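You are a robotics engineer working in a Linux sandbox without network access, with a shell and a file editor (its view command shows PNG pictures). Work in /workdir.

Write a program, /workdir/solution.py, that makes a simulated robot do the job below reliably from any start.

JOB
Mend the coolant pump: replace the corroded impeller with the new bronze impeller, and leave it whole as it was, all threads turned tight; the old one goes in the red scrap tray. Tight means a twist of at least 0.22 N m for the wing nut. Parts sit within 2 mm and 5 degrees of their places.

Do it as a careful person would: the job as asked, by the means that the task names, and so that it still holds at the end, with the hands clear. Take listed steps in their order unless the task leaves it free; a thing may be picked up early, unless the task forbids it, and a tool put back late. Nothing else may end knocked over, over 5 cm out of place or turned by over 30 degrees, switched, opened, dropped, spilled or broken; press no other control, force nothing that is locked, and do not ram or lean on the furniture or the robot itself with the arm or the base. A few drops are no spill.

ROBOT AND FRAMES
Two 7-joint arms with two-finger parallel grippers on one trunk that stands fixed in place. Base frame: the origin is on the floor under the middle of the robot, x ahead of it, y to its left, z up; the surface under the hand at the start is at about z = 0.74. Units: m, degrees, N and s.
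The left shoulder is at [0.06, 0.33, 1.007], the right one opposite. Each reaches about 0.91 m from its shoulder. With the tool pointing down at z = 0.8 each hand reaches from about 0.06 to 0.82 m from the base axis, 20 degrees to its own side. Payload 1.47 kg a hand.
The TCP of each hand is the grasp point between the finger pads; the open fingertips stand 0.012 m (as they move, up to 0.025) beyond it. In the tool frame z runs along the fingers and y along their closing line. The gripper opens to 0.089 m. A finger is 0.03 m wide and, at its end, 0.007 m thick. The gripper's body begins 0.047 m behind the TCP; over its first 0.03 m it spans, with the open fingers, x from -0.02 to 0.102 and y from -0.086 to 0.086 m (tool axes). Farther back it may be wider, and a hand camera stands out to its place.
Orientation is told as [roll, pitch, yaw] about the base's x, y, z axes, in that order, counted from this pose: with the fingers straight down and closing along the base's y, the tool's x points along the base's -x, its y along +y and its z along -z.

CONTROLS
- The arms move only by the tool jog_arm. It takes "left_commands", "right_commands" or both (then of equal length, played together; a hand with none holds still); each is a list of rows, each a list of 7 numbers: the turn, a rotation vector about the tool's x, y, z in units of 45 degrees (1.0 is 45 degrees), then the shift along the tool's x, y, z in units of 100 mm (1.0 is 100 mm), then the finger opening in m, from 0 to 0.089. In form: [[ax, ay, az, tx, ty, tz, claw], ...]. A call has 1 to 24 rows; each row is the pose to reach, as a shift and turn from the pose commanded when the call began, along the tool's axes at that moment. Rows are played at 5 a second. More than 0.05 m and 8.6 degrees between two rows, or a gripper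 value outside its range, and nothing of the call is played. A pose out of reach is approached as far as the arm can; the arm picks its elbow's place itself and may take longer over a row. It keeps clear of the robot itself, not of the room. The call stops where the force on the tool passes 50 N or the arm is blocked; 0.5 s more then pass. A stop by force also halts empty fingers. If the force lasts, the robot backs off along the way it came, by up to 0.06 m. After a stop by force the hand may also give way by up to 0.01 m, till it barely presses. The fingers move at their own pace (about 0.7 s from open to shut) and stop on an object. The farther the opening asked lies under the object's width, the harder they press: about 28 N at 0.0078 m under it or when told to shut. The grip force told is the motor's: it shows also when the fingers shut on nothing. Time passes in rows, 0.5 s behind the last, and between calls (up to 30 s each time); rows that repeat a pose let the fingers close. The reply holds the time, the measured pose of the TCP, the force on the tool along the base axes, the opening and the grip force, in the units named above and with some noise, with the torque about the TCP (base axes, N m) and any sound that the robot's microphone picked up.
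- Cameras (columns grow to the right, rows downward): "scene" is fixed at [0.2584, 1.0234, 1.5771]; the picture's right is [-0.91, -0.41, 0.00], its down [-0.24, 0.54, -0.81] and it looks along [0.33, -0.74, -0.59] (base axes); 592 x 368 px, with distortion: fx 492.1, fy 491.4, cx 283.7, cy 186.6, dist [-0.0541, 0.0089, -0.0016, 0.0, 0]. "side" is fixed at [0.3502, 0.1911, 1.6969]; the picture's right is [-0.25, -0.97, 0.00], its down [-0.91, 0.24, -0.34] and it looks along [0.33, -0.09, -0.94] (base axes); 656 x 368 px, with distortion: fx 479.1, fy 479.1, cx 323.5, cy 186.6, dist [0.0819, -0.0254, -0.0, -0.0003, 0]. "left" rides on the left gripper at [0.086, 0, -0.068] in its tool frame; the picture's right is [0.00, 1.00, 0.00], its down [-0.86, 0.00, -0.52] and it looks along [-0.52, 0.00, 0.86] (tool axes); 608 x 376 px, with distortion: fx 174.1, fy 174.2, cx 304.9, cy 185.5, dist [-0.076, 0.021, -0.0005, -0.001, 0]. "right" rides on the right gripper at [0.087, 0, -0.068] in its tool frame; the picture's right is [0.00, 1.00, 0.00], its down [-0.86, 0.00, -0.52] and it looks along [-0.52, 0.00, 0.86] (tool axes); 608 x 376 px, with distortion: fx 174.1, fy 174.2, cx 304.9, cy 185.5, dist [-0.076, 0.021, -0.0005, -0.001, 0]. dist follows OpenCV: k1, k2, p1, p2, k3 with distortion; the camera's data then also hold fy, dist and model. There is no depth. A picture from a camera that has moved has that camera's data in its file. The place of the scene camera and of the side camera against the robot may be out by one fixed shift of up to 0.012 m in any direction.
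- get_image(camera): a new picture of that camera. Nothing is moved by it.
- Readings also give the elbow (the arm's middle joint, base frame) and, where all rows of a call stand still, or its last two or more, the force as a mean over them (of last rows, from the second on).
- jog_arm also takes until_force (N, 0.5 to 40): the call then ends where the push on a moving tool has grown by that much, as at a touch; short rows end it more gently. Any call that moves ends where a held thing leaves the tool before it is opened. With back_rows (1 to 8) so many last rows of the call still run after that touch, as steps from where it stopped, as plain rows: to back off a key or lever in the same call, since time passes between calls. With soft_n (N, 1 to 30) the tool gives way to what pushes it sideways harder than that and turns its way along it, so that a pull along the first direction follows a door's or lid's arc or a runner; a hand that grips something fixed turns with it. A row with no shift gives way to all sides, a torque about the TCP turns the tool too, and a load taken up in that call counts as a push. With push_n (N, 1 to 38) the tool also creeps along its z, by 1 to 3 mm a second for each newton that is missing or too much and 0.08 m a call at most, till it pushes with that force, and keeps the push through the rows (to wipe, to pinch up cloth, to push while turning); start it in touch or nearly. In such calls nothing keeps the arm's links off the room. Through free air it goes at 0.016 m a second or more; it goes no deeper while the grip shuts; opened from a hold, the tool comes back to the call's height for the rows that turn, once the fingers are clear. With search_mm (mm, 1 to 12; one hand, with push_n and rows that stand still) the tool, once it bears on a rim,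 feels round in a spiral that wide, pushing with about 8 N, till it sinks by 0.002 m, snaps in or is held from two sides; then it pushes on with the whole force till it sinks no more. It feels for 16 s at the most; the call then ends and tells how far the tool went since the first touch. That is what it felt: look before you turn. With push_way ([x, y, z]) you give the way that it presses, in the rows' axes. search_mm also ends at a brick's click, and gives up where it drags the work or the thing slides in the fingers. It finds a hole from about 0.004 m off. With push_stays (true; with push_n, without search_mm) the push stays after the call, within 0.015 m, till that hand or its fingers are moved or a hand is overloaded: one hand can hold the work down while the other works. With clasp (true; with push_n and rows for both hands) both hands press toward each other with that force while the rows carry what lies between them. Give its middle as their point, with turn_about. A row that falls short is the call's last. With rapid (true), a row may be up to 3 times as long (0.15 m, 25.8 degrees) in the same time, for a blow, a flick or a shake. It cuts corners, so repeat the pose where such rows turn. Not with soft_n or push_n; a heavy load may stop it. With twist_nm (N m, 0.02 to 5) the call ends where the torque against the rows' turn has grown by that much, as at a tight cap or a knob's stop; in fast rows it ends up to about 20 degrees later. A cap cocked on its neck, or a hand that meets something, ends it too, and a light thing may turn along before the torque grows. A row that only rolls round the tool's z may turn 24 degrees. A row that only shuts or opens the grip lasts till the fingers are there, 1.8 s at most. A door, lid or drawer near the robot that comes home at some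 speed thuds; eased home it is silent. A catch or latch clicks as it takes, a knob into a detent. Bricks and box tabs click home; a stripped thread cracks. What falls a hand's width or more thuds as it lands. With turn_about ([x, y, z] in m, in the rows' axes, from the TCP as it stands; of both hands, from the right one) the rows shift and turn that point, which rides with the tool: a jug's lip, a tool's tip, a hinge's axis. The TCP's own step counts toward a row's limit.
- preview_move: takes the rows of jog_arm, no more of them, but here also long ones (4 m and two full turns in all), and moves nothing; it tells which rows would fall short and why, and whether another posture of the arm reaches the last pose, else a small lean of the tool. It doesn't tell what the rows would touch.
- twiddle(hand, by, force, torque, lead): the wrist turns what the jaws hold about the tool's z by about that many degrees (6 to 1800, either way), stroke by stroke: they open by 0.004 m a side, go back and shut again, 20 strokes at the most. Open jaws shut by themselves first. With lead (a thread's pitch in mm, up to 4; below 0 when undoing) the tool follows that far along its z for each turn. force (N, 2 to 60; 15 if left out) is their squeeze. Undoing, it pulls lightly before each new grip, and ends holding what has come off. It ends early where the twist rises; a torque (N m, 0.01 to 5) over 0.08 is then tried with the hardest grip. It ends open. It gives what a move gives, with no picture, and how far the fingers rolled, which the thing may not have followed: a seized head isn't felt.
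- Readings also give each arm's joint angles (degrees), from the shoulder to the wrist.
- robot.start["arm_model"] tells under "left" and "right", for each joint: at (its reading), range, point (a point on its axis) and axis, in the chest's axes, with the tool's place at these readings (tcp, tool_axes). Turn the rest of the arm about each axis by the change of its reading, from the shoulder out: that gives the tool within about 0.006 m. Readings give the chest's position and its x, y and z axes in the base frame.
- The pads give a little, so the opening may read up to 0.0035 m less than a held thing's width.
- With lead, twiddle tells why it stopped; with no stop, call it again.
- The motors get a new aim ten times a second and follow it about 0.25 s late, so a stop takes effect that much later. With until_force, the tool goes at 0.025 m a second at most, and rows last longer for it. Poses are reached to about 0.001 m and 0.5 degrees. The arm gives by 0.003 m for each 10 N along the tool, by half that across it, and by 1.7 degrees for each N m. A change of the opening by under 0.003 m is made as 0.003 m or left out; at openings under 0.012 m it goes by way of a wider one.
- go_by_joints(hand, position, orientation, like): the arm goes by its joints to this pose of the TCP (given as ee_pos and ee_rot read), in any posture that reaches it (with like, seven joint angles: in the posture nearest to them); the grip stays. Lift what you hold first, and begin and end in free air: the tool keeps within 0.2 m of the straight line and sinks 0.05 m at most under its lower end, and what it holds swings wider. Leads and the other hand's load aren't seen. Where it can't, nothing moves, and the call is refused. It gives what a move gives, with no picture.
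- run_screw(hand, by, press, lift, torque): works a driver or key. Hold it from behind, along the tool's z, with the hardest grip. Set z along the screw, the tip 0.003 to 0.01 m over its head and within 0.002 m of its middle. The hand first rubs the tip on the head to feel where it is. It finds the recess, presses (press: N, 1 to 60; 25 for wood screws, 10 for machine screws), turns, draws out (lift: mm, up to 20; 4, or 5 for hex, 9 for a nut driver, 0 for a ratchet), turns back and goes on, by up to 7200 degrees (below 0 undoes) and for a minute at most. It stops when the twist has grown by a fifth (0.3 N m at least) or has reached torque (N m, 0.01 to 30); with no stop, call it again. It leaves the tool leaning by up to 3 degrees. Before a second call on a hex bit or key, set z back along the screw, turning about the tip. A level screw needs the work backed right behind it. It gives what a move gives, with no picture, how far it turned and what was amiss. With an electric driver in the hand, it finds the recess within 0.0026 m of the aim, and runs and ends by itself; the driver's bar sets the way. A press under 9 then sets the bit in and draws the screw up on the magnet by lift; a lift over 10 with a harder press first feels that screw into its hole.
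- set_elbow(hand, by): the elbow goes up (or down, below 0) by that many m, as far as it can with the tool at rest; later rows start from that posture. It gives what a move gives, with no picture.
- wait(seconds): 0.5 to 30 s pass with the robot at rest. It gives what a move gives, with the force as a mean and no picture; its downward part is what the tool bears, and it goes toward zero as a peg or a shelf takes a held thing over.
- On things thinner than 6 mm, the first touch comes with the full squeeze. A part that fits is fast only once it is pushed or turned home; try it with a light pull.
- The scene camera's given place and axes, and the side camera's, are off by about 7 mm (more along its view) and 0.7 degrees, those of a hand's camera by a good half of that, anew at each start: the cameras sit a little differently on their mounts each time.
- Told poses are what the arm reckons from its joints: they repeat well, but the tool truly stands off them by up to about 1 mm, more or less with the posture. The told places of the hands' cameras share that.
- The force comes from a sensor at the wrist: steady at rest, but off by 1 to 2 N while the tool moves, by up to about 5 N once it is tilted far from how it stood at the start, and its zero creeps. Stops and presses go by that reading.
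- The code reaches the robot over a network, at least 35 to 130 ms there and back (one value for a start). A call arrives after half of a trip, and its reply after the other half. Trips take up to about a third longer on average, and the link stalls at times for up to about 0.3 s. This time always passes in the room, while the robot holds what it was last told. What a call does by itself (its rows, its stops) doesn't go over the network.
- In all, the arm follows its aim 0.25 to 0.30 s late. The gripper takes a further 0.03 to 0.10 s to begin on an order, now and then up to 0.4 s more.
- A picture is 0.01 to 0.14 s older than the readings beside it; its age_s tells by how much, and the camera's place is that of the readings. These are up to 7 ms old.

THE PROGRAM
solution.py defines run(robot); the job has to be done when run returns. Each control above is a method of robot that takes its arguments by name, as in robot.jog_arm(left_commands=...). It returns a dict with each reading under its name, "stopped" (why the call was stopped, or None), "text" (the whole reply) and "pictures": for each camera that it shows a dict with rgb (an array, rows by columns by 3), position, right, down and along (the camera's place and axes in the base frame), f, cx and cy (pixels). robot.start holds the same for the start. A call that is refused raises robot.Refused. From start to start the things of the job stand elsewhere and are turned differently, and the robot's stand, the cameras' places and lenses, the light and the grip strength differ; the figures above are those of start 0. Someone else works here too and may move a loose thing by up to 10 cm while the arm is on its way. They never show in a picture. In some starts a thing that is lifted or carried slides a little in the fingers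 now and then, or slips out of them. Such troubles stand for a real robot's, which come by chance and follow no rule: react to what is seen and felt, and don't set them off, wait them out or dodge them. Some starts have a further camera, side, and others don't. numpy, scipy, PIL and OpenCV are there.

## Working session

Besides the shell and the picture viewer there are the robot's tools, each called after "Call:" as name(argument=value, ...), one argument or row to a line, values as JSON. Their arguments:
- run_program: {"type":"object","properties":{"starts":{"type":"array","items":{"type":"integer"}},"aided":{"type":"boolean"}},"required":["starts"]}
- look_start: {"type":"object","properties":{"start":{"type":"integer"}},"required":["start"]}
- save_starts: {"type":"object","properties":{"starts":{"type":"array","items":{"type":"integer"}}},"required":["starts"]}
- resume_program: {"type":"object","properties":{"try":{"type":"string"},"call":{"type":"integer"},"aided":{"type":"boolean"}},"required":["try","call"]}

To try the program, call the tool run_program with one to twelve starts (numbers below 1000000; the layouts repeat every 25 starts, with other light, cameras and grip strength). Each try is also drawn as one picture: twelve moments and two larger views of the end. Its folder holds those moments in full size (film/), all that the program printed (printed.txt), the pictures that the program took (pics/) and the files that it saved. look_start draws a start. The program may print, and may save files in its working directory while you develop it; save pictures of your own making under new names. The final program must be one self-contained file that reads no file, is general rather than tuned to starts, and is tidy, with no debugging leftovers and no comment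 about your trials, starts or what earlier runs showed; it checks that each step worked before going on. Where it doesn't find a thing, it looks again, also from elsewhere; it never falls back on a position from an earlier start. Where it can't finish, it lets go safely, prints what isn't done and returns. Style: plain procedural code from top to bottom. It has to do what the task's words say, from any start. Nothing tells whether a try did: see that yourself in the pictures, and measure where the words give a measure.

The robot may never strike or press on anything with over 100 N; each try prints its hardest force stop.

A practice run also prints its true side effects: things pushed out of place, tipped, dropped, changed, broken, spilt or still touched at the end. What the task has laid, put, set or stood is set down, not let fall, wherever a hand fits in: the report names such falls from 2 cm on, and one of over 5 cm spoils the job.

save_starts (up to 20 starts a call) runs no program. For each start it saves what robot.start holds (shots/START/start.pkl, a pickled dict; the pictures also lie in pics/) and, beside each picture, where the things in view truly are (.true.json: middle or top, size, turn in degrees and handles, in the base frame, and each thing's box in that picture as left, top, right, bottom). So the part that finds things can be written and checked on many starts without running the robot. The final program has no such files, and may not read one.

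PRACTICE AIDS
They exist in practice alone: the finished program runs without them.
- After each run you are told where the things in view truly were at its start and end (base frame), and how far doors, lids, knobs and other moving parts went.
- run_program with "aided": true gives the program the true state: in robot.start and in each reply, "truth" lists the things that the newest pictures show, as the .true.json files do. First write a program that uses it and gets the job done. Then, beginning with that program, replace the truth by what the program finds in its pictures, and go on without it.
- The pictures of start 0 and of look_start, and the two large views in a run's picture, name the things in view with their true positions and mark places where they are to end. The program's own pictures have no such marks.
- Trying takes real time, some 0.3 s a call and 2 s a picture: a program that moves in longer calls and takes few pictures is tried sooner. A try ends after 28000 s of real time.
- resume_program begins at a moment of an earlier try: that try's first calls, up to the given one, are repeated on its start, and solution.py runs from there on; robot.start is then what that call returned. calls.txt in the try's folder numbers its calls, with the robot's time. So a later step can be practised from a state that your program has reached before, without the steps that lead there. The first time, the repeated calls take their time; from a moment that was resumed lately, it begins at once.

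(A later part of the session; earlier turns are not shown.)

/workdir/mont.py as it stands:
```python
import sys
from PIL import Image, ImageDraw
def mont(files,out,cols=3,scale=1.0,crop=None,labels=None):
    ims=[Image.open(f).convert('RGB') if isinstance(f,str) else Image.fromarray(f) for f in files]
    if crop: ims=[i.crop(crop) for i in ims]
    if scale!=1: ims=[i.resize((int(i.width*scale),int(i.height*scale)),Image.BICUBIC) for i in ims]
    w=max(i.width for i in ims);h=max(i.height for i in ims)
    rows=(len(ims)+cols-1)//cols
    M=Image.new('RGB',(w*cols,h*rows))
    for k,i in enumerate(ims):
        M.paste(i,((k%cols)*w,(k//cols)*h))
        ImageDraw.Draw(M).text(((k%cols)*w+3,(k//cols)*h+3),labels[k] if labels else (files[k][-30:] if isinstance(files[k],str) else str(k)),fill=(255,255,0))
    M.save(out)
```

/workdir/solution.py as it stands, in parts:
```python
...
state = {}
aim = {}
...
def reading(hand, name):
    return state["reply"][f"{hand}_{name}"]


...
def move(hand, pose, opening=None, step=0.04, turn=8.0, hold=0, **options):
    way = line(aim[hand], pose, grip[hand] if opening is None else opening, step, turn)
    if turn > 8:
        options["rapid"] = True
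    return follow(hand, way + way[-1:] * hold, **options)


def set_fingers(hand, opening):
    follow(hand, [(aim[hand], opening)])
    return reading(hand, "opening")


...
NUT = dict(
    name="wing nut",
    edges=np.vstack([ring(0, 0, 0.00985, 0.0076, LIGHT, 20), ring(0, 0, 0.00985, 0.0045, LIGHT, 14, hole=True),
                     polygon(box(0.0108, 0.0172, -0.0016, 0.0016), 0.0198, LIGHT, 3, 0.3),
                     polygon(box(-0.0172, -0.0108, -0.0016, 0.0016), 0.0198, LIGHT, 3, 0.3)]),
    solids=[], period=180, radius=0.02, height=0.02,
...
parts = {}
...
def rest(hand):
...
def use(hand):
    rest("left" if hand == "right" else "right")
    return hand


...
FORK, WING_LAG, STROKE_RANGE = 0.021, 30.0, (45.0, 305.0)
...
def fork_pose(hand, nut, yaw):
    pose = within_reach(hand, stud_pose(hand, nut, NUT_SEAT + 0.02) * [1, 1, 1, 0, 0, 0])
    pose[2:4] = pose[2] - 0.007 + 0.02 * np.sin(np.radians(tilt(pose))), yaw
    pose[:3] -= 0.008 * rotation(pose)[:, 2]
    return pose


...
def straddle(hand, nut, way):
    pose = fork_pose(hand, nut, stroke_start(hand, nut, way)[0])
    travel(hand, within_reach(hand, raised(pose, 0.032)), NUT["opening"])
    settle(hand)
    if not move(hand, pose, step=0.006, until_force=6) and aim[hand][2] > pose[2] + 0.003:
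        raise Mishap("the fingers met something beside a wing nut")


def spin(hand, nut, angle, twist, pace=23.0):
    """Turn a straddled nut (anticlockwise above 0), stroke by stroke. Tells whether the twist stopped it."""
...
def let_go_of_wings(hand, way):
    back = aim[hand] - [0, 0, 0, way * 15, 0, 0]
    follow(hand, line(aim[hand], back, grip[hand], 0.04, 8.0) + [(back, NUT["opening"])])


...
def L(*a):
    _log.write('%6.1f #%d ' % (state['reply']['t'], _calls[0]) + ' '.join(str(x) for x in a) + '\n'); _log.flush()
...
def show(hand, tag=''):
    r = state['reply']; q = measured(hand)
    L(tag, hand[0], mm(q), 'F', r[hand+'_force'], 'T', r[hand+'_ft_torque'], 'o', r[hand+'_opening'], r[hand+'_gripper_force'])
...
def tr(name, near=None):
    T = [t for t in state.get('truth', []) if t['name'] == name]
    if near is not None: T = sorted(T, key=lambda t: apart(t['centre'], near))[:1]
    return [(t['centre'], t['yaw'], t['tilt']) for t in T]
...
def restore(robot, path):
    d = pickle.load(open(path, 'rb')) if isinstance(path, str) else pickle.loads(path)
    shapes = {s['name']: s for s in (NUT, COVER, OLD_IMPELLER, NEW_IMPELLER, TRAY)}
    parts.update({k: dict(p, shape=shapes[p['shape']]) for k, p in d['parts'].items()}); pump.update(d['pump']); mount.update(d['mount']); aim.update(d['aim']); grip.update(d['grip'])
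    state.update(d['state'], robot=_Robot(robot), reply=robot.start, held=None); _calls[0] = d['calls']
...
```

```bash
cd /workdir/dev && cat p5_job.py; cat dbg.py; cat e13.py; cat mk.sh; cat off.py
```

```text
# ------------------------------------------------------------------------------------------------- nuts
# The fingers stand a little apart on both sides of the hub and push the wings round like a fork.

FORK, WING_LAG, STROKE_RANGE = 0.021, 30.0, (45.0, 305.0)
THREAD = 0.0075                 # how far a nut rises before it is loose
HALF_TURNS = 13


def stud_pose(hand, nut, height):
    return mounted(pose_of(*nut["stud"], height, np.degrees(np.arctan2(nut["stud"][1], nut["stud"][0]))), pump[hand])


def fork_pose(hand, nut, yaw):
    pose = within_reach(hand, stud_pose(hand, nut, NUT_SEAT + 0.02) * [1, 1, 1, 0, 0, 0])
    pose[2:4] = pose[2] - 0.007 + 0.02 * np.sin(np.radians(tilt(pose))), yaw
    pose[:3] -= 0.008 * rotation(pose)[:, 2]
    return pose


def stroke_start(hand, nut, way):
    """The yaw along the wings from which the wrist can turn farthest that way, and the yaw where it must stop."""
    first, last = sorted(bearing(hand, nut["pose"]) + SIDE[hand] * np.array(STROKE_RANGE), reverse=way < 0)
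    start = nearest_angle(nut["pose"][3], first + 90 * way, 180)
    return start, last


def straddle(hand, nut, way):
    pose = fork_pose(hand, nut, stroke_start(hand, nut, way)[0])
    travel(hand, within_reach(hand, raised(pose, 0.032)), NUT["opening"])
    settle(hand)
    if not move(hand, pose, step=0.006, until_force=6) and aim[hand][2] > pose[2] + 0.003:
        raise Mishap("the fingers met something beside a wing nut")


def spin(hand, nut, angle, twist, pace=23.0):
    """Turn a straddled nut (anticlockwise above 0), stroke by stroke. Tells whether the twist stopped it."""
    way, goal = int(np.sign(angle)), nut["pose"][3] + angle
    while way * (goal - nut["pose"][3]) > 3:
        start, limit = stroke_start(hand, nut, way)
        by = way * min(way * (goal - nut["pose"][3]), way * (limit - start) - WING_LAG, 180)
        begin, end = fork_pose(hand, nut, start), fork_pose(hand, nut, start + by + way * WING_LAG)
        steps = [(aim[hand], NUT["opening"])] + line(aim[hand], begin, NUT["opening"], 0.04, 23.0)
        steps += [(begin, FORK)] + line(begin, end, FORK, 0.04, pace)
        done = follow(hand, steps, rapid=True, twist_nm=twist)
        nut["pose"][3] += way * np.clip(way * (aim[hand][3] - start) - WING_LAG, 0, 180) * (grip[hand] == FORK)
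        if not done:
            return True
    return False


def let_go_of_wings(hand, way):
    back = aim[hand] - [0, 0, 0, way * 15, 0, 0]
    follow(hand, line(aim[hand], back, grip[hand], 0.04, 8.0) + [(back, NUT["opening"])])


def read_nut(views, hand, nut):
    """Where a nut sits on its stud and how its wings stand. Tells whether it is there at all."""
    cover = [(COVER, raised(pump[hand], COVER_SEAT))]
    tries = [scan(views, NUT, stud_pose(hand, nut, NUT_SEAT + rise), 0, np.arange(0, 180, 5), cover)
             for rise in (0, THREAD / 2, THREAD)]
    pose, agreement = max((fit(views, NUT, pose, [0.0004, 0.0004, 0.002, 5, 0.3, 0.3], cover, (2, 1.5, 1.5)) for pose in tries),
                          key=lambda result: result[1])
    nut["pose"] = pose_of(*stud_pose(hand, nut, 0)[:2], *pose[2:4])
    return agreement > 0.4


def inspect_nut(hand, nut):
    views, stud = [], stud_pose(hand, nut, TUBE_TOP + 0.012)
    for roll in (60, 175, 290):
        travel(hand, stance(hand, stud, stud[2], roll), 0.06)
        settle(hand)
        views.append(look(hand))
    return read_nut(views, hand, nut)


def remove_nut(nut):
    hand = use(state["main"])
    if not nut["loose"]:
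        if nut.get("tried") and not inspect_nut(hand, nut):
            nut["loose"] = True
    if not nut["loose"]:
        half_turns = 3 if nut.get("tried") else HALF_TURNS
        nut["tried"] = True
        straddle(hand, nut, 1)
        lined_up = (bearing(hand, nut["pose"]) + SIDE[hand] * 40 - nut["pose"][3]) % 180
        if spin(hand, nut, 180 * (half_turns - (lined_up > 120)) + lined_up, 1.2):
            let_go_of_wings(hand, 1)
            raise Mishap("a wing nut turns too hard")
        let_go_of_wings(hand, 1)
        nut["pose"][2] = pump[hand][2] + NUT_SEAT + THREAD
    park(nut, 10)


def park(part, period):
    hand, spot = pick_up(part, free_spot(part, state["main"]), period)
    travel(hand, tool_for(part, raised(spot, 0.025)), part=part)
    check_grip(hand, part)
    set_down(hand, part, spot)


def refit_nut(nut):
    hand, seat = pick_up(nut, stud_pose(state["main"], nut, NUT_SEAT + THREAD), 10)
    seat[:3] = stud_pose(hand, nut, NUT_SEAT + THREAD)[:3]
    entry = STUD_TOP - NUT_SEAT - THREAD
    travel(hand, tool_for(nut, raised(seat, entry + 0.005)), part=nut)
    push_home(hand, nut, seat, entry)
    release(hand, nut)
    nut["pose"], nut["loose"] = pose_of(*seat[:3], nut["pose"][3]), False
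    hand = use(state["main"])
    straddle(hand, nut, -1)
    snug = spin(hand, nut, -180 * (HALF_TURNS + 3), 0.07)
    let_go_of_wings(hand, -1)
    if not snug:
        raise Mishap("a wing nut does not take its thread")
    nut["pose"][2] = pump[hand][2] + NUT_SEAT


# -------------------------------------------------------------------------------------------------- job


def first_sight(views, shape, hand_for):
    """A rough place for a thing, from the views or else from lookouts over the bench."""
    for view in views:
        for place in blobs(view, shape)[:1]:
            yield place
    for place in ((0.5, 0.1), (0.5, -0.1), (0.5, 0.3), (0.5, -0.3)):
        hand = use(hand_for(place))
        move(hand, stance(hand, place, state["table"] + 0.28, 30), turn=22, hold=1)
        yield from blobs(look(hand), shape)[:2]


def hand_on_side(place):
    return "left" if place[1] > 0 else "right"


def find_pump(views):
    for place in first_sight(views, CLOSED_PUMP, hand_on_side):
        hand = use(hand_on_side(place))
        move(hand, stance(hand, place - [0.03, 0], state["table"] + 0.2, 30), 0.06, turn=22, hold=1)
        view = look(hand)
        for spot in blobs(view, CLOSED_PUMP, np.linalg.norm(GRID - place, axis=-1) < 0.1):
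            pose = scan([view], CLOSED_PUMP, pose_of(*spot, state["table"]), 0.036, np.arange(-180, 180, 3))
            pose, agreement = fit([view], CLOSED_PUMP, pose, [0.01, 0.01, 0.008, 3, 0.3, 0.3], reaches=(6, 4, 3, 2, 2, 1.5))
            if agreement > 0.55:
                return pose
    raise Trouble("the pump is nowhere to be seen")


def survey_pump(hand, pose):
    """Measure the pump and the mount of the hand's camera from four sides, and the height by touch."""
    use(hand)
    move(hand, stance(hand, pose, max(aim[hand][2], pose[2] + 0.16), 300), 0.06, turn=22)
    views = []
    for roll in (300, 210, 120, 30):
        move(hand, stance(hand, pose, pose[2] + TUBE_TOP + 0.022, roll), turn=22, hold=2)
        views.append(look(hand))
    mount[hand] = np.zeros(6)
    pose, _ = fit(views, CLOSED_PUMP, pose, [0.01, 0.01, 0.008, 3, 0.15, 0.15], reaches=(8, 8, 5, 3, 2), calibrate=hand)
    start = stance(hand, pose, pose[2] + TUBE_TOP + 0.012, 30)
    move(hand, start, 0.03)
    if not lower(hand, 0.026):
        raise Trouble("the pump is not where the camera shows it")
    pose[2] = aim[hand][2] - TUBE_TOP - 0.012 * np.sin(np.radians(tilt(start)))
    move(hand, raised(start, 0.01))
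    pose, agreement = fit(views, CLOSED_PUMP, pose, [0.003, 0.003, 0.0002, 1, 0.1, 0.1], reaches=(8, 5, 3, 2, 2, 1.5), calibrate=hand)
    if agreement < 0.55:
        raise Trouble("the pump does not look as expected")
    pump[hand], state["table"] = pose * [1, 1, 1, 1, 0, 0], pose[2]
    return views


def survey():
    views = [view_from(camera, state["reply"]["pictures"][camera])
             for camera in ("left", "right", "side", "scene") if camera in state["reply"]["pictures"]]
    pose = find_pump(views)
    main = state["main"] = hand_on_side(pose)
    survey_pump("left" if main == "right" else "right", pose)
    close_views = survey_pump(main, pose)
    state["bare"] = np.any([paint_map(view, 0)["bench"] for view in views + close_views], 0) & (GRID[..., 0] > 0.33)
    state["bare"] = share(state["bare"], 0, 0.009) > 0.7
    for number, stud in enumerate(STUDS):
        nut = parts[number] = dict(shape=NUT, stud=stud, loose=False)
        if not read_nut(close_views, main, nut):
            nut["tried"] = True
    parts["cover"] = dict(shape=COVER, pose=raised(pump[main], COVER_SEAT), loose=False)
    parts["old"] = dict(shape=OLD_IMPELLER, pose=raised(pump[main], IMPELLER_SEAT), loose=False)
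    for name, shape in (("tray", TRAY), ("new", NEW_IMPELLER)):
        away = np.linalg.norm(GRID - pose[:2], axis=-1) > 0.1
        places = [place for view in views + close_views for place in blobs(view, shape, away)[:1]]
        place = min(places, key=lambda a: sum(apart(a, b) for b in places)) if places else pose[:2] - [0.15, 0]
        part = parts[name] = dict(shape=shape, pose=pose_of(*place, state["table"]), loose=True)
        for view in close_views + views[:2]:
            found = recognise(view, part, 0.06)
            if found is not None:
                part["pose"] = found
                break


def scrap_old_impeller():
    old, tray = parts["old"], parts["tray"]
    hand, target = pick_up(old, raised(tray["pose"], TRAY_FLOOR), 10)
    for _ in range(5):
        target[:3] = *tray["pose"][:2], state["table"] + TRAY_FLOOR
        travel(hand, within_reach(hand, tool_for(old, raised(target, TRAY_RIM + 0.015))), part=old)
        view = check_grip(hand, old)
        found = recognise(view, tray, 0.16, [(OLD_IMPELLER, mounted(old["in_hand"], view["hand"]))])
        if found is None:
            raise Mishap("the tray is out of sight")
        tray["pose"] = found
        if apart(found, target) < 0.012:
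            break
    else:
        raise Mishap("the tray does not stay in one place")
    target[:2] = tray["pose"][:2]
    set_down(hand, old, target)


def fit_into_pump(part, height, entry, period):
    seat = raised(pump[state["main"]], height)
    hand, seat = pick_up(part, seat, period)
    seat = pose_of(*raised(pump[hand], height)[:3], nearest_angle(pump[hand][3], seat[3], period))
    travel(hand, tool_for(part, raised(seat, entry + 0.005)), part=part)
    push_home(hand, part, seat, entry)
    release(hand, part)
    settle(hand)
    pose, agreement = fit([look(hand)], part["shape"], seat, [0.002, 0.002, 0.002, 3, 3, 3])
    part["pose"], part["loose"] = pose, False
    if agreement < 0.45 or np.linalg.norm(pose[:3] - seat[:3]) > 0.002 or tilt(pose) > 2:
        raise Mishap(f"the {part['shape']['name']} does not sit right")
    part["pose"] = seat


def run(robot):
    state.update(robot=robot, reply=robot.start, table=0.74, held=None, stopped=set(SIDE))
    for hand in SIDE:
        aim[hand], grip[hand] = measured(hand), 0.089
    try:
        survey()
        nuts = [parts[number] for number in range(3)]
        for nut in nuts:
            persist(remove_nut, nut)
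        persist(park, parts["cover"], 10)
        persist(scrap_old_impeller)
        persist(fit_into_pump, parts["new"], IMPELLER_SEAT, SHAFT_TOP - IMPELLER_SEAT, 60)
        persist(fit_into_pump, parts["cover"], COVER_SEAT, STUD_TOP - COVER_SEAT, 360)
        for nut in nuts:
            persist(refit_nut, nut)
        tighten(nuts)
    except Trouble as trouble:
        print("Not done:", trouble)
        recover()
    for hand in SIDE:
        rest(hand)

import pickle, traceback, time as _time
np.set_printoptions(precision=4, suppress=True, linewidth=200)
def mm(p): return 'None' if p is None else '[%.1f %.1f %.1f|%.1f %.1f %.1f]' % (*(np.array(p[:3]) * 1000), *p[3:6])
_log = open('log.txt', 'w')
def L(*a):
    _log.write('%6.1f #%d ' % (state['reply']['t'], _calls[0]) + ' '.join(str(x) for x in a) + '\n'); _log.flush()
_calls = [0]; _n = [0]
class _Robot:
    def __init__(s, r): s.r = r
    def __getattr__(s, k):
        f = getattr(s.r, k)
        if k in ('start', 'Refused'): return f
        def g(**kw):
            r = f(**kw); _calls[0] += 1
            if r.get('truth'): state['truth'] = r['truth']
            ex = [l[:130] for l in r.get('text', '').split('\n') if l and not l.startswith(('t:', 'left_', 'right_', 'chest', 'left joints allow', 'right joints allow')) and 'changed by as much' not in l]
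            if ex and k != 'get_image': L('   !!', k, ex)
            return r
        return g
def show(hand, tag=''):
    r = state['reply']; q = measured(hand)
    L(tag, hand[0], mm(q), 'F', r[hand+'_force'], 'T', r[hand+'_ft_torque'], 'o', r[hand+'_opening'], r[hand+'_gripper_force'])
_look = look
def look(camera):
    v = _look(camera)
    pickle.dump(({k: x for k, x in v.items() if k != 'image'}, dict(mount), state.get('truth'), {k: dict(p, shape=p['shape']['name']) for k, p in parts.items()}, dict(pump), state['table']), open('im_%03d.pkl' % _n[0], 'wb'))
    L('   look', _n[0], camera); _n[0] += 1
    return v
def tr(name, near=None):
    T = [t for t in state.get('truth', []) if t['name'] == name]
    if near is not None: T = sorted(T, key=lambda t: apart(t['centre'], near))[:1]
    return [(t['centre'], t['yaw'], t['tilt']) for t in T]
def _trp(part):
    n = part['shape']['name']; return tr({'cover': 'pump cover', 'scrap tray': 'red scrap tray'}.get(n, n), part.get('pose') if not state.get('held') or state['held'][1] is not part else aim[state['held'][0]]) or ''
def _wrap(name, after, before=None):
    if name not in globals(): return
    f = globals()[name]
    def g(*a, **k):
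        b = before(*a, **k) if before else None
        r = f(*a, **k); after(r, b, *a, **k); return r
    globals()[name] = g
_wrap('fit', lambda r, b, views, shape, pose, *a, **k: L('     fit', shape.get('name', 'pump'), mm(r[0]), 'd', np.round((r[0] - pose)[:3] * 1000, 1), 'q %.2f' % r[1], mount[k['calibrate']] if k.get('calibrate') else ''))
_wrap('plan_grip', lambda r, b, part, *a: L('  plan', part['shape']['name'], mm(part['pose']), r and (r[0], mm(r[1]), mm(r[2])), 'cpu %.1f' % (_time.process_time() - b)), lambda *a: _time.process_time())
_wrap('lower', lambda r, b, hand, *a, **k: show(hand, '  lower %s sank %.1f' % (r, (b - aim[hand][2]) * 1000)), lambda hand, *a, **k: aim[hand][2])
_wrap('set_fingers', lambda r, b, hand, o: show(hand, '  fingers %.3f' % o))
_wrap('check_grip', lambda r, b, hand, part, *a: L('  grip', mm(b), '->', mm(part['in_hand']), _trp(part)), lambda hand, part, *a: part['in_hand'].copy())
_wrap('release', lambda r, b, hand, part: L('  released', part['shape']['name'], mm(part['pose']), _trp(part)))
_wrap('spin', lambda r, b, hand, nut, angle, *a, **k: (L('  spin', round(angle), a, '->', r, 'turned %.0f' % (nut['pose'][3] - b), 'wing %.0f' % ((nut['pose'][3] + 90) % 180 - 90), _trp(nut)), show(hand, '     ')), lambda hand, nut, *a, **k: nut['pose'][3])
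_wrap('recover', lambda r, b: None, lambda: L('RECOVER', traceback.format_exc().strip().split('\n')[-1], [(t['name'], t['centre'], t['tilt']) for t in state.get('truth', []) if 'centre' in t and t['name'] != 'leaflet']))
def _save(tag):
    pickle.dump(dict(parts={k: dict(p, shape=p['shape']['name']) for k, p in parts.items()}, pump=dict(pump), mount=dict(mount), aim=dict(aim), grip=dict(grip), calls=_calls[0],
        state={k: v for k, v in state.items() if k not in ('robot', 'reply', 'held', 'truth')}), open('st_%d.pkl' % _calls[0], 'wb'))
_wrap('persist', lambda *a: None, lambda step, *a: (L('STEP', step.__name__), _save(step.__name__)))
def restore(robot, path):
    d = pickle.load(open(path, 'rb')) if isinstance(path, str) else pickle.loads(path)
    shapes = {s['name']: s for s in (NUT, COVER, OLD_IMPELLER, NEW_IMPELLER, TRAY)}
    parts.update({k: dict(p, shape=shapes[p['shape']]) for k, p in d['parts'].items()}); pump.update(d['pump']); mount.update(d['mount']); aim.update(d['aim']); grip.update(d['grip'])
    state.update(d['state'], robot=_Robot(robot), reply=robot.start, held=None); _calls[0] = d['calls']
if 'run' in globals():
    _run = run
    def run(robot):
        state['truth'] = robot.start.get('truth') or []
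        _run(_Robot(robot))
def tighten(nuts):
    L('STEP tighten'); _save('tighten')
    hand = use(state['main'])
    for goal in (0.15, 0.32):
        for nut in nuts:
            straddle(hand, nut, -1); out = []
            start, limit = stroke_start(hand, nut, -1); set_fingers(hand, FORK)
            move(hand, fork_pose(hand, nut, start - 20))
            for k in range(40):
                move(hand, fork_pose(hand, nut, aim[hand][3] - 4), hold=1)
                T = reading(hand, 'ft_torque')[2]; out.append('%d:%.2f' % (start - aim[hand][3], T))
                if T > goal or aim[hand][3] < limit - 10: break
            L('curve', ' '.join(out), _trp(nut), tr('pump cover'))
            nut['pose'][3] = aim[hand][3] + WING_LAG
            let_go_of_wings(hand, -1)
#!/bin/bash
cd /workdir/dev; cat p1_head.py p2_shapes.py p3_vision.py p4_handling.py p5_job.py dbg.py "$@" > ../solution.py; python3 -m py_compile ../solution.py; date
import pickle,glob,json,sys,time
sys.path.insert(0,'/workdir')
exec(''.join(open('/workdir/dev/'+f).read() for f in sorted(glob.glob1('/workdir/dev','p[1-5]_*.py'))))
from mont import mont
np.set_printoptions(precision=4, suppress=True, linewidth=200)
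state['table']=0.74
def shot(s):
    r=pickle.load(open(f'/workdir/shots/{s}/start.pkl','rb')); state['reply']=r
    T={}
    for f in glob.glob(f'/workdir/shots/{s}/pics/*.true.json'):
        for t in json.load(open(f))['things']: T[t['name']]=t
    return {c:view_from(c,p) for c,p in r['pictures'].items()},T
def old(run,tag,hand):
    r,pic=pickle.load(open(glob.glob(f'/workdir/runs/{run}*/im_{tag}.pkl')[0] if '_' not in run else f'/workdir/runs/{run}/im_{tag}.pkl','rb')); state['reply']=r
    return view_from(hand,pic)
def draw(v,shape,pose,others=(),scale=4,pad=14,size=None):
    e,P,uv,n=outline(v,shape,pose,others); al=project(v,placed(shape['edges'][:,:3],pose))
    x0,y0=np.maximum(al.min(0).astype(int)-pad,0); x1,y1=al.max(0).astype(int)+pad
    crop=v['rgb'][y0:y1,x0:x1]
    if size: scale=size/max(crop.shape[:2])
    im=cv2.resize(crop,None,fx=scale,fy=scale,interpolation=cv2.INTER_CUBIC)
    for p in uv: cv2.circle(im,(int(round((p[0]-x0+0.5)*scale-0.5)),int(round((p[1]-y0+0.5)*scale-0.5))),1,(255,0,255),-1)
    return im
def im(run,n):
    v,m,T=pickle.load(open(glob.glob(f'/workdir/runs/{run}*/im_{n:03d}.pkl')[0],'rb'))
    v['image']=v['rgb'].astype(np.float32); mount.update(m); v['truth']=T
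    return v
def im(run,n):
    d=pickle.load(open(glob.glob(f'/workdir/runs/{run}*/im_{n:03d}.pkl')[0] if '_' not in run else f'/workdir/runs/{run}/im_{n:03d}.pkl','rb'))
    v=d[0]; v['image']=v['rgb'].astype(np.float32); mount.update(d[1]); v['truth']=d[2]
    if len(d)>3:
        shapes = {s['name']: s for s in (NUT, COVER, OLD_IMPELLER, NEW_IMPELLER, TRAY)}
        parts.clear(); parts.update({k: dict(p, shape=shapes[p['shape']]) for k, p in d[3].items()}); pump.update(d[4]); state['table']=d[5]
    return v
def mm(p): return 'None' if p is None else '[%.1f %.1f %.1f|%.1f %.1f %.1f]' % (*(np.array(p[:3]) * 1000), *p[3:6])
```

```bash
cd /workdir && ls runs; grep -n -A30 "STEP tighten" runs/018_start12/log.txt | cut -c1-600; grep -n "spin" -A1 runs/018_start12/log.txt | cut -c1-300
```

```text
003_start24
004_start24
005_start24
006_start24
007_start24
008_start5
009_start5
010_start5
011_start5
012_start0
012_start10
012_start12
012_start17
012_start3
012_start6
013_start5
014_start5
015_start5
016_start5
017_start0
017_start12
017_start4
017_start5
018_start0
018_start12
018_start21
018_start4
018_start5
018_start7
156: 799.1 #332 STEP tighten
157- 807.5 #339   fingers 0.021 l [726.7 80.8 818.2|157.8 -0.5 -1.5] F [0.0, 0.0, 0.0] T [-0.01, 0.0, 0.01] o 0.0204 0.0
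158- 816.2 #346 curve 24:0.01 28:0.01 32:0.01 36:0.07 40:0.09 44:0.48 [([0.726, 0.08, 0.822], 148.0, 0)] [([0.672, 0.08, 0.824], -90.0, 0)]
159- 826.3 #353   fingers 0.021 l [627.4 137.5 816.7|129.3 0.0 0.0] F [0.4, -0.3, 0.2] T [0.03, 0.06, 0.01] o 0.0211 0.0
160- 840.6 #366    !! jog_arm ['stopped in row 2 (left hand): the held thing left the tool; the commanded pose is now the measured one']
161- 844.9 #368 curve 24:0.01 28:0.01 32:0.01 36:0.01 40:0.01 44:0.01 48:0.01 52:0.05 56:0.01 60:0.09 64:0.01 67:0.07 71:0.00 75:0.53 [([0.627, 0.137, 0.822], 82.0, 0)] [([0.672, 0.08, 0.824], -90.0, 0)]
162- 855.2 #376   fingers 0.021 l [628.0 23.1 816.7|256.0 0.0 0.0] F [0.0, 0.7, 0.2] T [-0.11, 0.0, 0.02] o 0.0209 0.1
163- 897.8 #417 curve 24:0.01 28:0.01 32:0.01 36:0.01 40:0.05 44:0.04 48:0.05 52:0.04 56:0.02 60:0.03 64:0.05 68:0.05 72:0.04 76:0.04 80:0.03 84:0.04 88:0.05 92:0.05 96:0.03 100:0.05 104:0.05 108:0.04 112:0.04 116:0.04 120:0.04 124:0.03 128:0.04 132:0.05 136:0.05 140:0.05 144:0.05 148:0.05 152:0.05 156:0.04 160:0.05 164:0.05 168:0.05 172:0.04 176:0.04 180:0.04 [([0.627, 0.023, 0.822], -74.0, 0)] [([0.672, 0.08, 0.824], -90.0, 0)]
164- 906.4 #424   fingers 0.021 l [727.3 80.2 817.6|143.8 -0.3 -1.5] F [0.2, 0.1, 0.3] T [-0.04, 0.04, 0.02] o 0.0209 0.0
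165- 911.8 #428 curve 24:0.01 28:0.06 32:0.54 [([0.726, 0.08, 0.822], 146.0, 0)] [([0.672, 0.08, 0.824], -90.0, 0)]
166- 920.9 #435   fingers 0.021 l [627.4 137.6 816.4|263.7 0.3 -0.0] F [0.1, 0.6, -0.1] T [-0.1, 0.02, 0.01] o 0.0209 0.1
167- 929.1 #441 curve 24:0.01 28:0.01 32:0.03 36:0.11 40:0.54 [([0.627, 0.137, 0.822], 78.0, 0)] [([0.672, 0.08, 0.824], -90.0, 0)]
168- 938.3 #448   fingers 0.021 l [627.6 22.9 817.1|106.3 0.2 -0.0] F [-0.1, 0.3, 0.1] T [-0.06, -0.01, 0.01] o 0.0209 0.1
169- 960.2 #469 curve 24:0.01 28:0.01 32:0.04 36:0.04 40:0.05 44:0.03 48:0.04 52:0.04 56:0.05 60:0.04 64:0.03 68:0.04 72:0.04 76:0.05 80:0.05 84:0.04 88:0.03 92:0.04 96:0.04 100:0.04 [([0.627, 0.023, 0.822], -146.0, 0)] [([0.672, 0.08, 0.824], -90.0, 0)]
37: 137.6 #49   spin 2450 (1.2,) -> False turned 2450 wing 19 [([0.726, 0.08, 0.829], -159.0, 0)]
38- 137.6 #49       l [727.3 80.4 817.8|229.5 -0.5 -1.5] F [-0.1, -0.8, 0.5] T [0.1, -0.02, -0.01] o 0.0209 0.0
--
48: 246.2 #87   spin 2451 (1.2,) -> False turned 2451 wing 21 [([0.627, 0.137, 0.829], -158.0, 0)]
49- 246.2 #87       l [627.5 138.2 816.8|231.5 0.1 0.2] F [-0.3, 0.0, -0.2] T [-0.01, -0.05, -0.01] o 0.0211 0.1
--
59: 352.8 #125   spin 2442 (1.2,) -> False turned 2442 wing 12 [([0.627, 0.023, 0.829], -165.0, 0)]
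60- 352.8 #125       l [627.9 23.3 817.2|221.6 -0.2 -0.1] F [-0.9, 0.5, -0.4] T [-0.07, -0.13, -0.02] o 0.0211 0.0
--
126: 593.1 #257   spin -2880 (0.07,) -> True turned -2192 wing -22 [([0.726, 0.08, 0.822], 152.0, 0)]
127- 593.1 #257       l [727.1 80.0 817.6|127.8 -0.7 -1.4] F [0.0, 0.0, 0.2] T [-0.01, 0.01, 0.0] o 0.0211 0.1
--
140: 698.5 #295   spin -2880 (0.07,) -> True turned -2150 wing -51 [([0.627, 0.137, 0.822], 115.0, 0)]
141- 698.5 #295       l [627.8 137.1 817.1|99.5 0.4 -0.4] F [0.4, 1.2, 0.5] T [-0.14, 0.05, 0.0] o 0.0211 0.4
--
154: 797.7 #331   spin -2880 (0.07,) -> True turned -1924 wing 76 [([0.627, 0.023, 0.823], 65.0, 0)]
155- 797.7 #331       l [627.5 23.0 817.7|46.1 0.1 -0.1] F [0.4, 0.0, 0.0] T [-0.01, 0.05, 0.0] o 0.0204 0.0
```

```bash
cd /workdir && for s in 0 5 4 7; do echo == $s; grep -A30 "STEP tighten" runs/018_start$s/log.txt | grep curve | cut -c1-700; done; cat runs/018_start0/printed.txt; ls runs/018_start0
```

```text
== 0
 820.3 #356 curve 24:-0.01 28:-0.01 32:-0.02 36:-0.02 40:-0.02 44:-0.01 48:-0.02 52:-0.02 56:0.65 [([0.726, 0.13, 0.822], 160.0, 0)] [([0.672, 0.13, 0.824], -90.0, 0)]
 846.2 #377 curve 24:-0.01 28:-0.02 32:-0.02 36:-0.02 40:-0.02 44:0.03 48:-0.02 52:0.00 56:-0.02 60:-0.02 64:0.15 68:0.70 [([0.627, 0.187, 0.822], 78.0, 0)] [([0.672, 0.13, 0.824], -90.0, 0)]
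 868.7 #396 curve 24:-0.02 28:-0.02 32:-0.02 36:-0.02 40:-0.02 44:-0.02 48:0.07 52:-0.02 56:0.00 60:0.43 [([0.627, 0.073, 0.822], 169.0, 0)] [([0.672, 0.13, 0.824], -90.0, 0)]
 883.6 #408 curve 24:-0.02 28:-0.02 32:0.01 36:0.52 [([0.726, 0.13, 0.822], 160.0, 0)] [([0.672, 0.13, 0.824], -90.0, 0)]
 898.8 #420 curve 24:-0.02 28:-0.02 32:0.04 36:0.52 [([0.627, 0.187, 0.822], 77.0, 0)] [([0.672, 0.13, 0.824], -90.0, 0)]
 917.7 #434 curve 24:-0.01 28:-0.01 32:-0.02 36:0.03 40:0.02 44:0.50 [([0.627, 0.073, 0.822], 154.0, 0)] [([0.672, 0.13, 0.824], -90.0, 0)]
== 5
 802.2 #349 curve 24:0.00 28:0.01 32:0.01 36:0.00 40:0.15 44:0.58 [([0.726, -0.02, 0.822], -1.0, 0)] [([0.671, -0.02, 0.824], -90.0, 0)]
 834.1 #372 curve 24:-0.01 28:-0.02 32:-0.02 36:0.04 40:0.09 44:0.11 48:-0.01 52:-0.01 56:0.01 60:-0.01 64:0.01 68:-0.01 72:0.00 76:-0.01 80:0.59 [([0.627, 0.037, 0.822], 119.0, 0)] [([0.671, -0.02, 0.824], -90.0, 0)]
 858.5 #391 curve 24:-0.01 28:-0.01 32:0.00 36:0.00 40:-0.01 44:-0.01 48:0.03 52:-0.01 56:0.02 60:-0.01 64:0.64 [([0.627, -0.077, 0.822], -149.0, 0)] [([0.671, -0.02, 0.824], -90.0, 0)]
 873.3 #403 curve 24:0.01 28:0.10 32:0.56 [([0.726, -0.02, 0.822], -2.0, 0)] [([0.671, -0.02, 0.824], -90.0, 0)]
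 887.7 #414 curve 24:0.00 28:0.00 32:0.80 [([0.627, 0.037, 0.822], 115.0, 0)] [([0.671, -0.02, 0.824], -90.0, 0)]
 902.5 #426 curve 24:0.00 28:-0.01 32:0.04 36:0.59 [([0.627, -0.077, 0.822], -149.0, 0)] [([0.671, -0.02, 0.824], -90.0, 0)]
== 4
 785.7 #352 curve 24:0.00 28:0.00 32:-0.01 36:-0.01 40:0.00 44:0.05 48:0.04 52:0.03 56:0.09 60:0.60 [([0.676, -0.07, 0.822], 122.0, 0)] [([0.622, -0.07, 0.824], -90.0, 0)]
 807.0 #371 curve 24:0.00 28:0.01 32:0.00 36:0.02 40:0.04 44:0.06 48:0.08 52:0.08 56:0.00 60:0.06 64:0.20 [([0.577, -0.013, 0.822], 146.0, 0)] [([0.622, -0.07, 0.824], -90.0, 0)]
 829.9 #391 curve 24:0.01 28:0.00 32:0.00 36:0.01 40:0.00 44:0.06 48:0.00 52:0.09 56:0.00 60:0.01 64:-0.01 68:0.17 [([0.577, -0.127, 0.822], -143.0, 0)] [([0.622, -0.07, 0.824], -90.0, 0)]
 842.8 #402 curve 24:0.00 28:0.03 32:0.57 [([0.676, -0.07, 0.822], 120.0, 0)] [([0.622, -0.07, 0.824], -90.0, 0)]
 864.4 #419 curve 24:0.00 28:0.05 32:0.01 36:0.00 40:0.02 44:0.01 48:0.01 52:0.04 56:0.45 [([0.577, -0.013, 0.822], 118.0, 0)] [([0.622, -0.07, 0.824], -90.0, 0)]
 879.1 #431 curve 24:0.00 28:0.01 32:0.00 36:0.42 [([0.577, -0.127, 0.822], -150.0, 0)] [([0.622, -0.07, 0.824], -90.0, 0)]
== 7
 827.6 #388 curve 24:0.00 28:0.00 32:0.00 36:0.00 40:0.01 44:0.11 48:0.65 [([0.676, 0.08, 0.822], 136.0, 0)] [([0.622, 0.08, 0.824], -90.0, 0)]
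 854.0 #412 curve 24:-0.01 28:0.00 32:0.00 36:0.01 40:0.01 44:0.03 48:0.03 52:0.02 56:0.04 60:0.05 64:0.05 68:0.07 72:0.10 76:0.01 80:0.09 84:0.23 [([0.577, 0.137, 0.822], 96.0, 0)] [([0.622, 0.08, 0.824], -90.0, 0)]
 883.6 #435 curve 24:0.00 28:0.00 32:0.00 36:0.00 40:0.00 44:0.00 48:0.02 52:0.01 56:-0.01 60:0.11 64:0.01 68:0.00 72:0.01 76:0.00 80:0.61 [([0.577, 0.023, 0.822], 158.0, 0)] [([0.622, 0.08, 0.824], -90.0, 0)]
 896.0 #445 curve 24:0.01 28:0.53 [([0.676, 0.08, 0.822], 136.0, 0)] [([0.622, 0.08, 0.824], -90.0, 0)]
 918.0 #461 curve 24:0.00 28:0.01 32:0.00 36:-0.01 40:0.03 44:0.30 48:-0.01 52:0.61 [([0.577, 0.137, 0.822], 76.0, 0)] [([0.622, 0.08, 0.824], -90.0, 0)]
 931.6 #473 curve 24:0.00 28:0.11 32:0.56 [([0.577, 0.023, 0.822], 157.0, 0)] [([0.622, 0.08, 0.824], -90.0, 0)]
calls.txt
film
film.png
im_000.pkl
im_001.pkl
im_002.pkl
im_003.pkl
im_004.pkl
im_005.pkl
im_006.pkl
im_007.pkl
im_008.pkl
im_009.pkl
im_010.pkl
im_011.pkl
im_012.pkl
im_013.pkl
im_014.pkl
im_015.pkl
im_016.pkl
im_017.pkl
im_018.pkl
im_019.pkl
im_020.pkl
im_021.pkl
im_022.pkl
im_023.pkl
im_024.pkl
im_025.pkl
im_026.pkl
log.txt
pics
printed.txt
solution.py
st_105.pkl
st_143.pkl
st_160.pkl
st_179.pkl
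st_201.pkl
st_222.pkl
st_258.pkl
st_30.pkl
st_301.pkl
st_339.pkl
st_67.pkl
```

```bash
cd /workdir/dev && cat > res.sh <<'EOF'
#!/bin/bash
# res.sh statefile extra.py : builds solution.py with the state embedded as STATE
cd /workdir/dev
python3 - "$1" > /tmp/st.py <<'PY'
import sys,base64,zlib
print("import base64,zlib\nSTATE=zlib.decompress(base64.b64decode(%r))" % base64.b64encode(zlib.compress(open(sys.argv[1],'rb').read())).decode())
PY
shift
./mk.sh /tmp/st.py "$@"
EOF
chmod +x res.sh
cat > e14.py <<'EOF'
def TW(hand): return reading(hand, 'ft_torque')[2]
def ny(nut): 
    t = tr('wing nut', nut['pose']); return t[0][1] if t else -999
def creep(hand, nut, way, until, n, step=1.0):
    out = []; y0 = aim[hand][3]
    for k in range(n):
        move(hand, fork_pose(hand, nut, aim[hand][3] + way * step), hold=1)
        out.append('%.0f:%.2f(%d)' % (way * (aim[hand][3] - y0), TW(hand), ny(nut)))
        if 'crack' in state['reply']['text'] or abs(TW(hand)) > until: break
    L('creep', way, ' '.join(out))
    nut['pose'][3] = aim[hand][3] - way * WING_LAG
def run(robot):
    restore(robot, STATE); state['truth'] = []
    hand = use(state['main'])
    nuts = [parts[k] for k in range(3)]
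    for rnd in range(2):
        for nut in nuts:
            straddle(hand, nut, -1)
            L('at', ny(nut))
            r = spin(hand, nut, -120, 0.15, pace=2.0)
            move(hand, aim[hand], hold=2); show(hand, 'held')
            creep(hand, nut, -1, 0.4, 30)
            move(hand, aim[hand], hold=8); show(hand, 'held')
            let_go_of_wings(hand, -1); set_fingers(hand, NUT['opening'])
    nut = nuts[0]
    straddle(hand, nut, 1); set_fingers(hand, FORK)
    move(hand, fork_pose(hand, nut, aim[hand][3] + 16))
    creep(hand, nut, 1, 1.5, 40)
    let_go_of_wings(hand, 1); set_fingers(hand, NUT['opening'])
    nut = nuts[1]
    straddle(hand, nut, -1); set_fingers(hand, FORK)
    move(hand, fork_pose(hand, nut, aim[hand][3] - 16))
    creep(hand, nut, -1, 3.0, 70)
    let_go_of_wings(hand, -1); set_fingers(hand, NUT['opening'])
    rest(hand)
EOF
./res.sh /workdir/runs/018_start0/st_339.pkl e14.py
```

```text
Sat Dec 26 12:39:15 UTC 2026
```

Call:
resume_program(
  try="runs/018_start0",
  call=339,
  aided=true,
)

```text
start 0: the program ran to its end; ended at 1160 s after 279 calls; force stops 0; side effects: none; picture: runs/019_start0/film.png
truly, at the start (base frame, m): bronze impeller middle [0.712, 0.372, 0.754], turned -107.0 degrees; pump cover middle [0.671, 0.13, 0.824], turned -90.0 degrees; wing nut middle [0.726, 0.13, 0.822], turned -90.0 degrees; wing nut middle [0.627, 0.187, 0.822], turned -90.0 degrees; wing nut middle [0.627, 0.073, 0.822], turned -90.0 degrees; corroded impeller middle [0.66, 0.13, 0.797], turned -90.0 degrees; scrap top [0.677, -0.083, 0.744], turned -102.0 degrees
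truly, at the end (base frame, m): bronze impeller middle [0.66, 0.13, 0.797], turned -90.0 degrees; pump cover middle [0.672, 0.13, 0.824], turned -90.0 degrees; wing nut middle [0.726, 0.13, 0.822], turned 178.0 degrees; wing nut middle [0.627, 0.187, 0.822], turned 50.0 degrees; wing nut middle [0.627, 0.073, 0.822], turned 150.0 degrees; corroded impeller middle [0.682, -0.084, 0.758], turned -104.0 degrees; scrap top [0.677, -0.083, 0.744], turned -102.0 degrees
```

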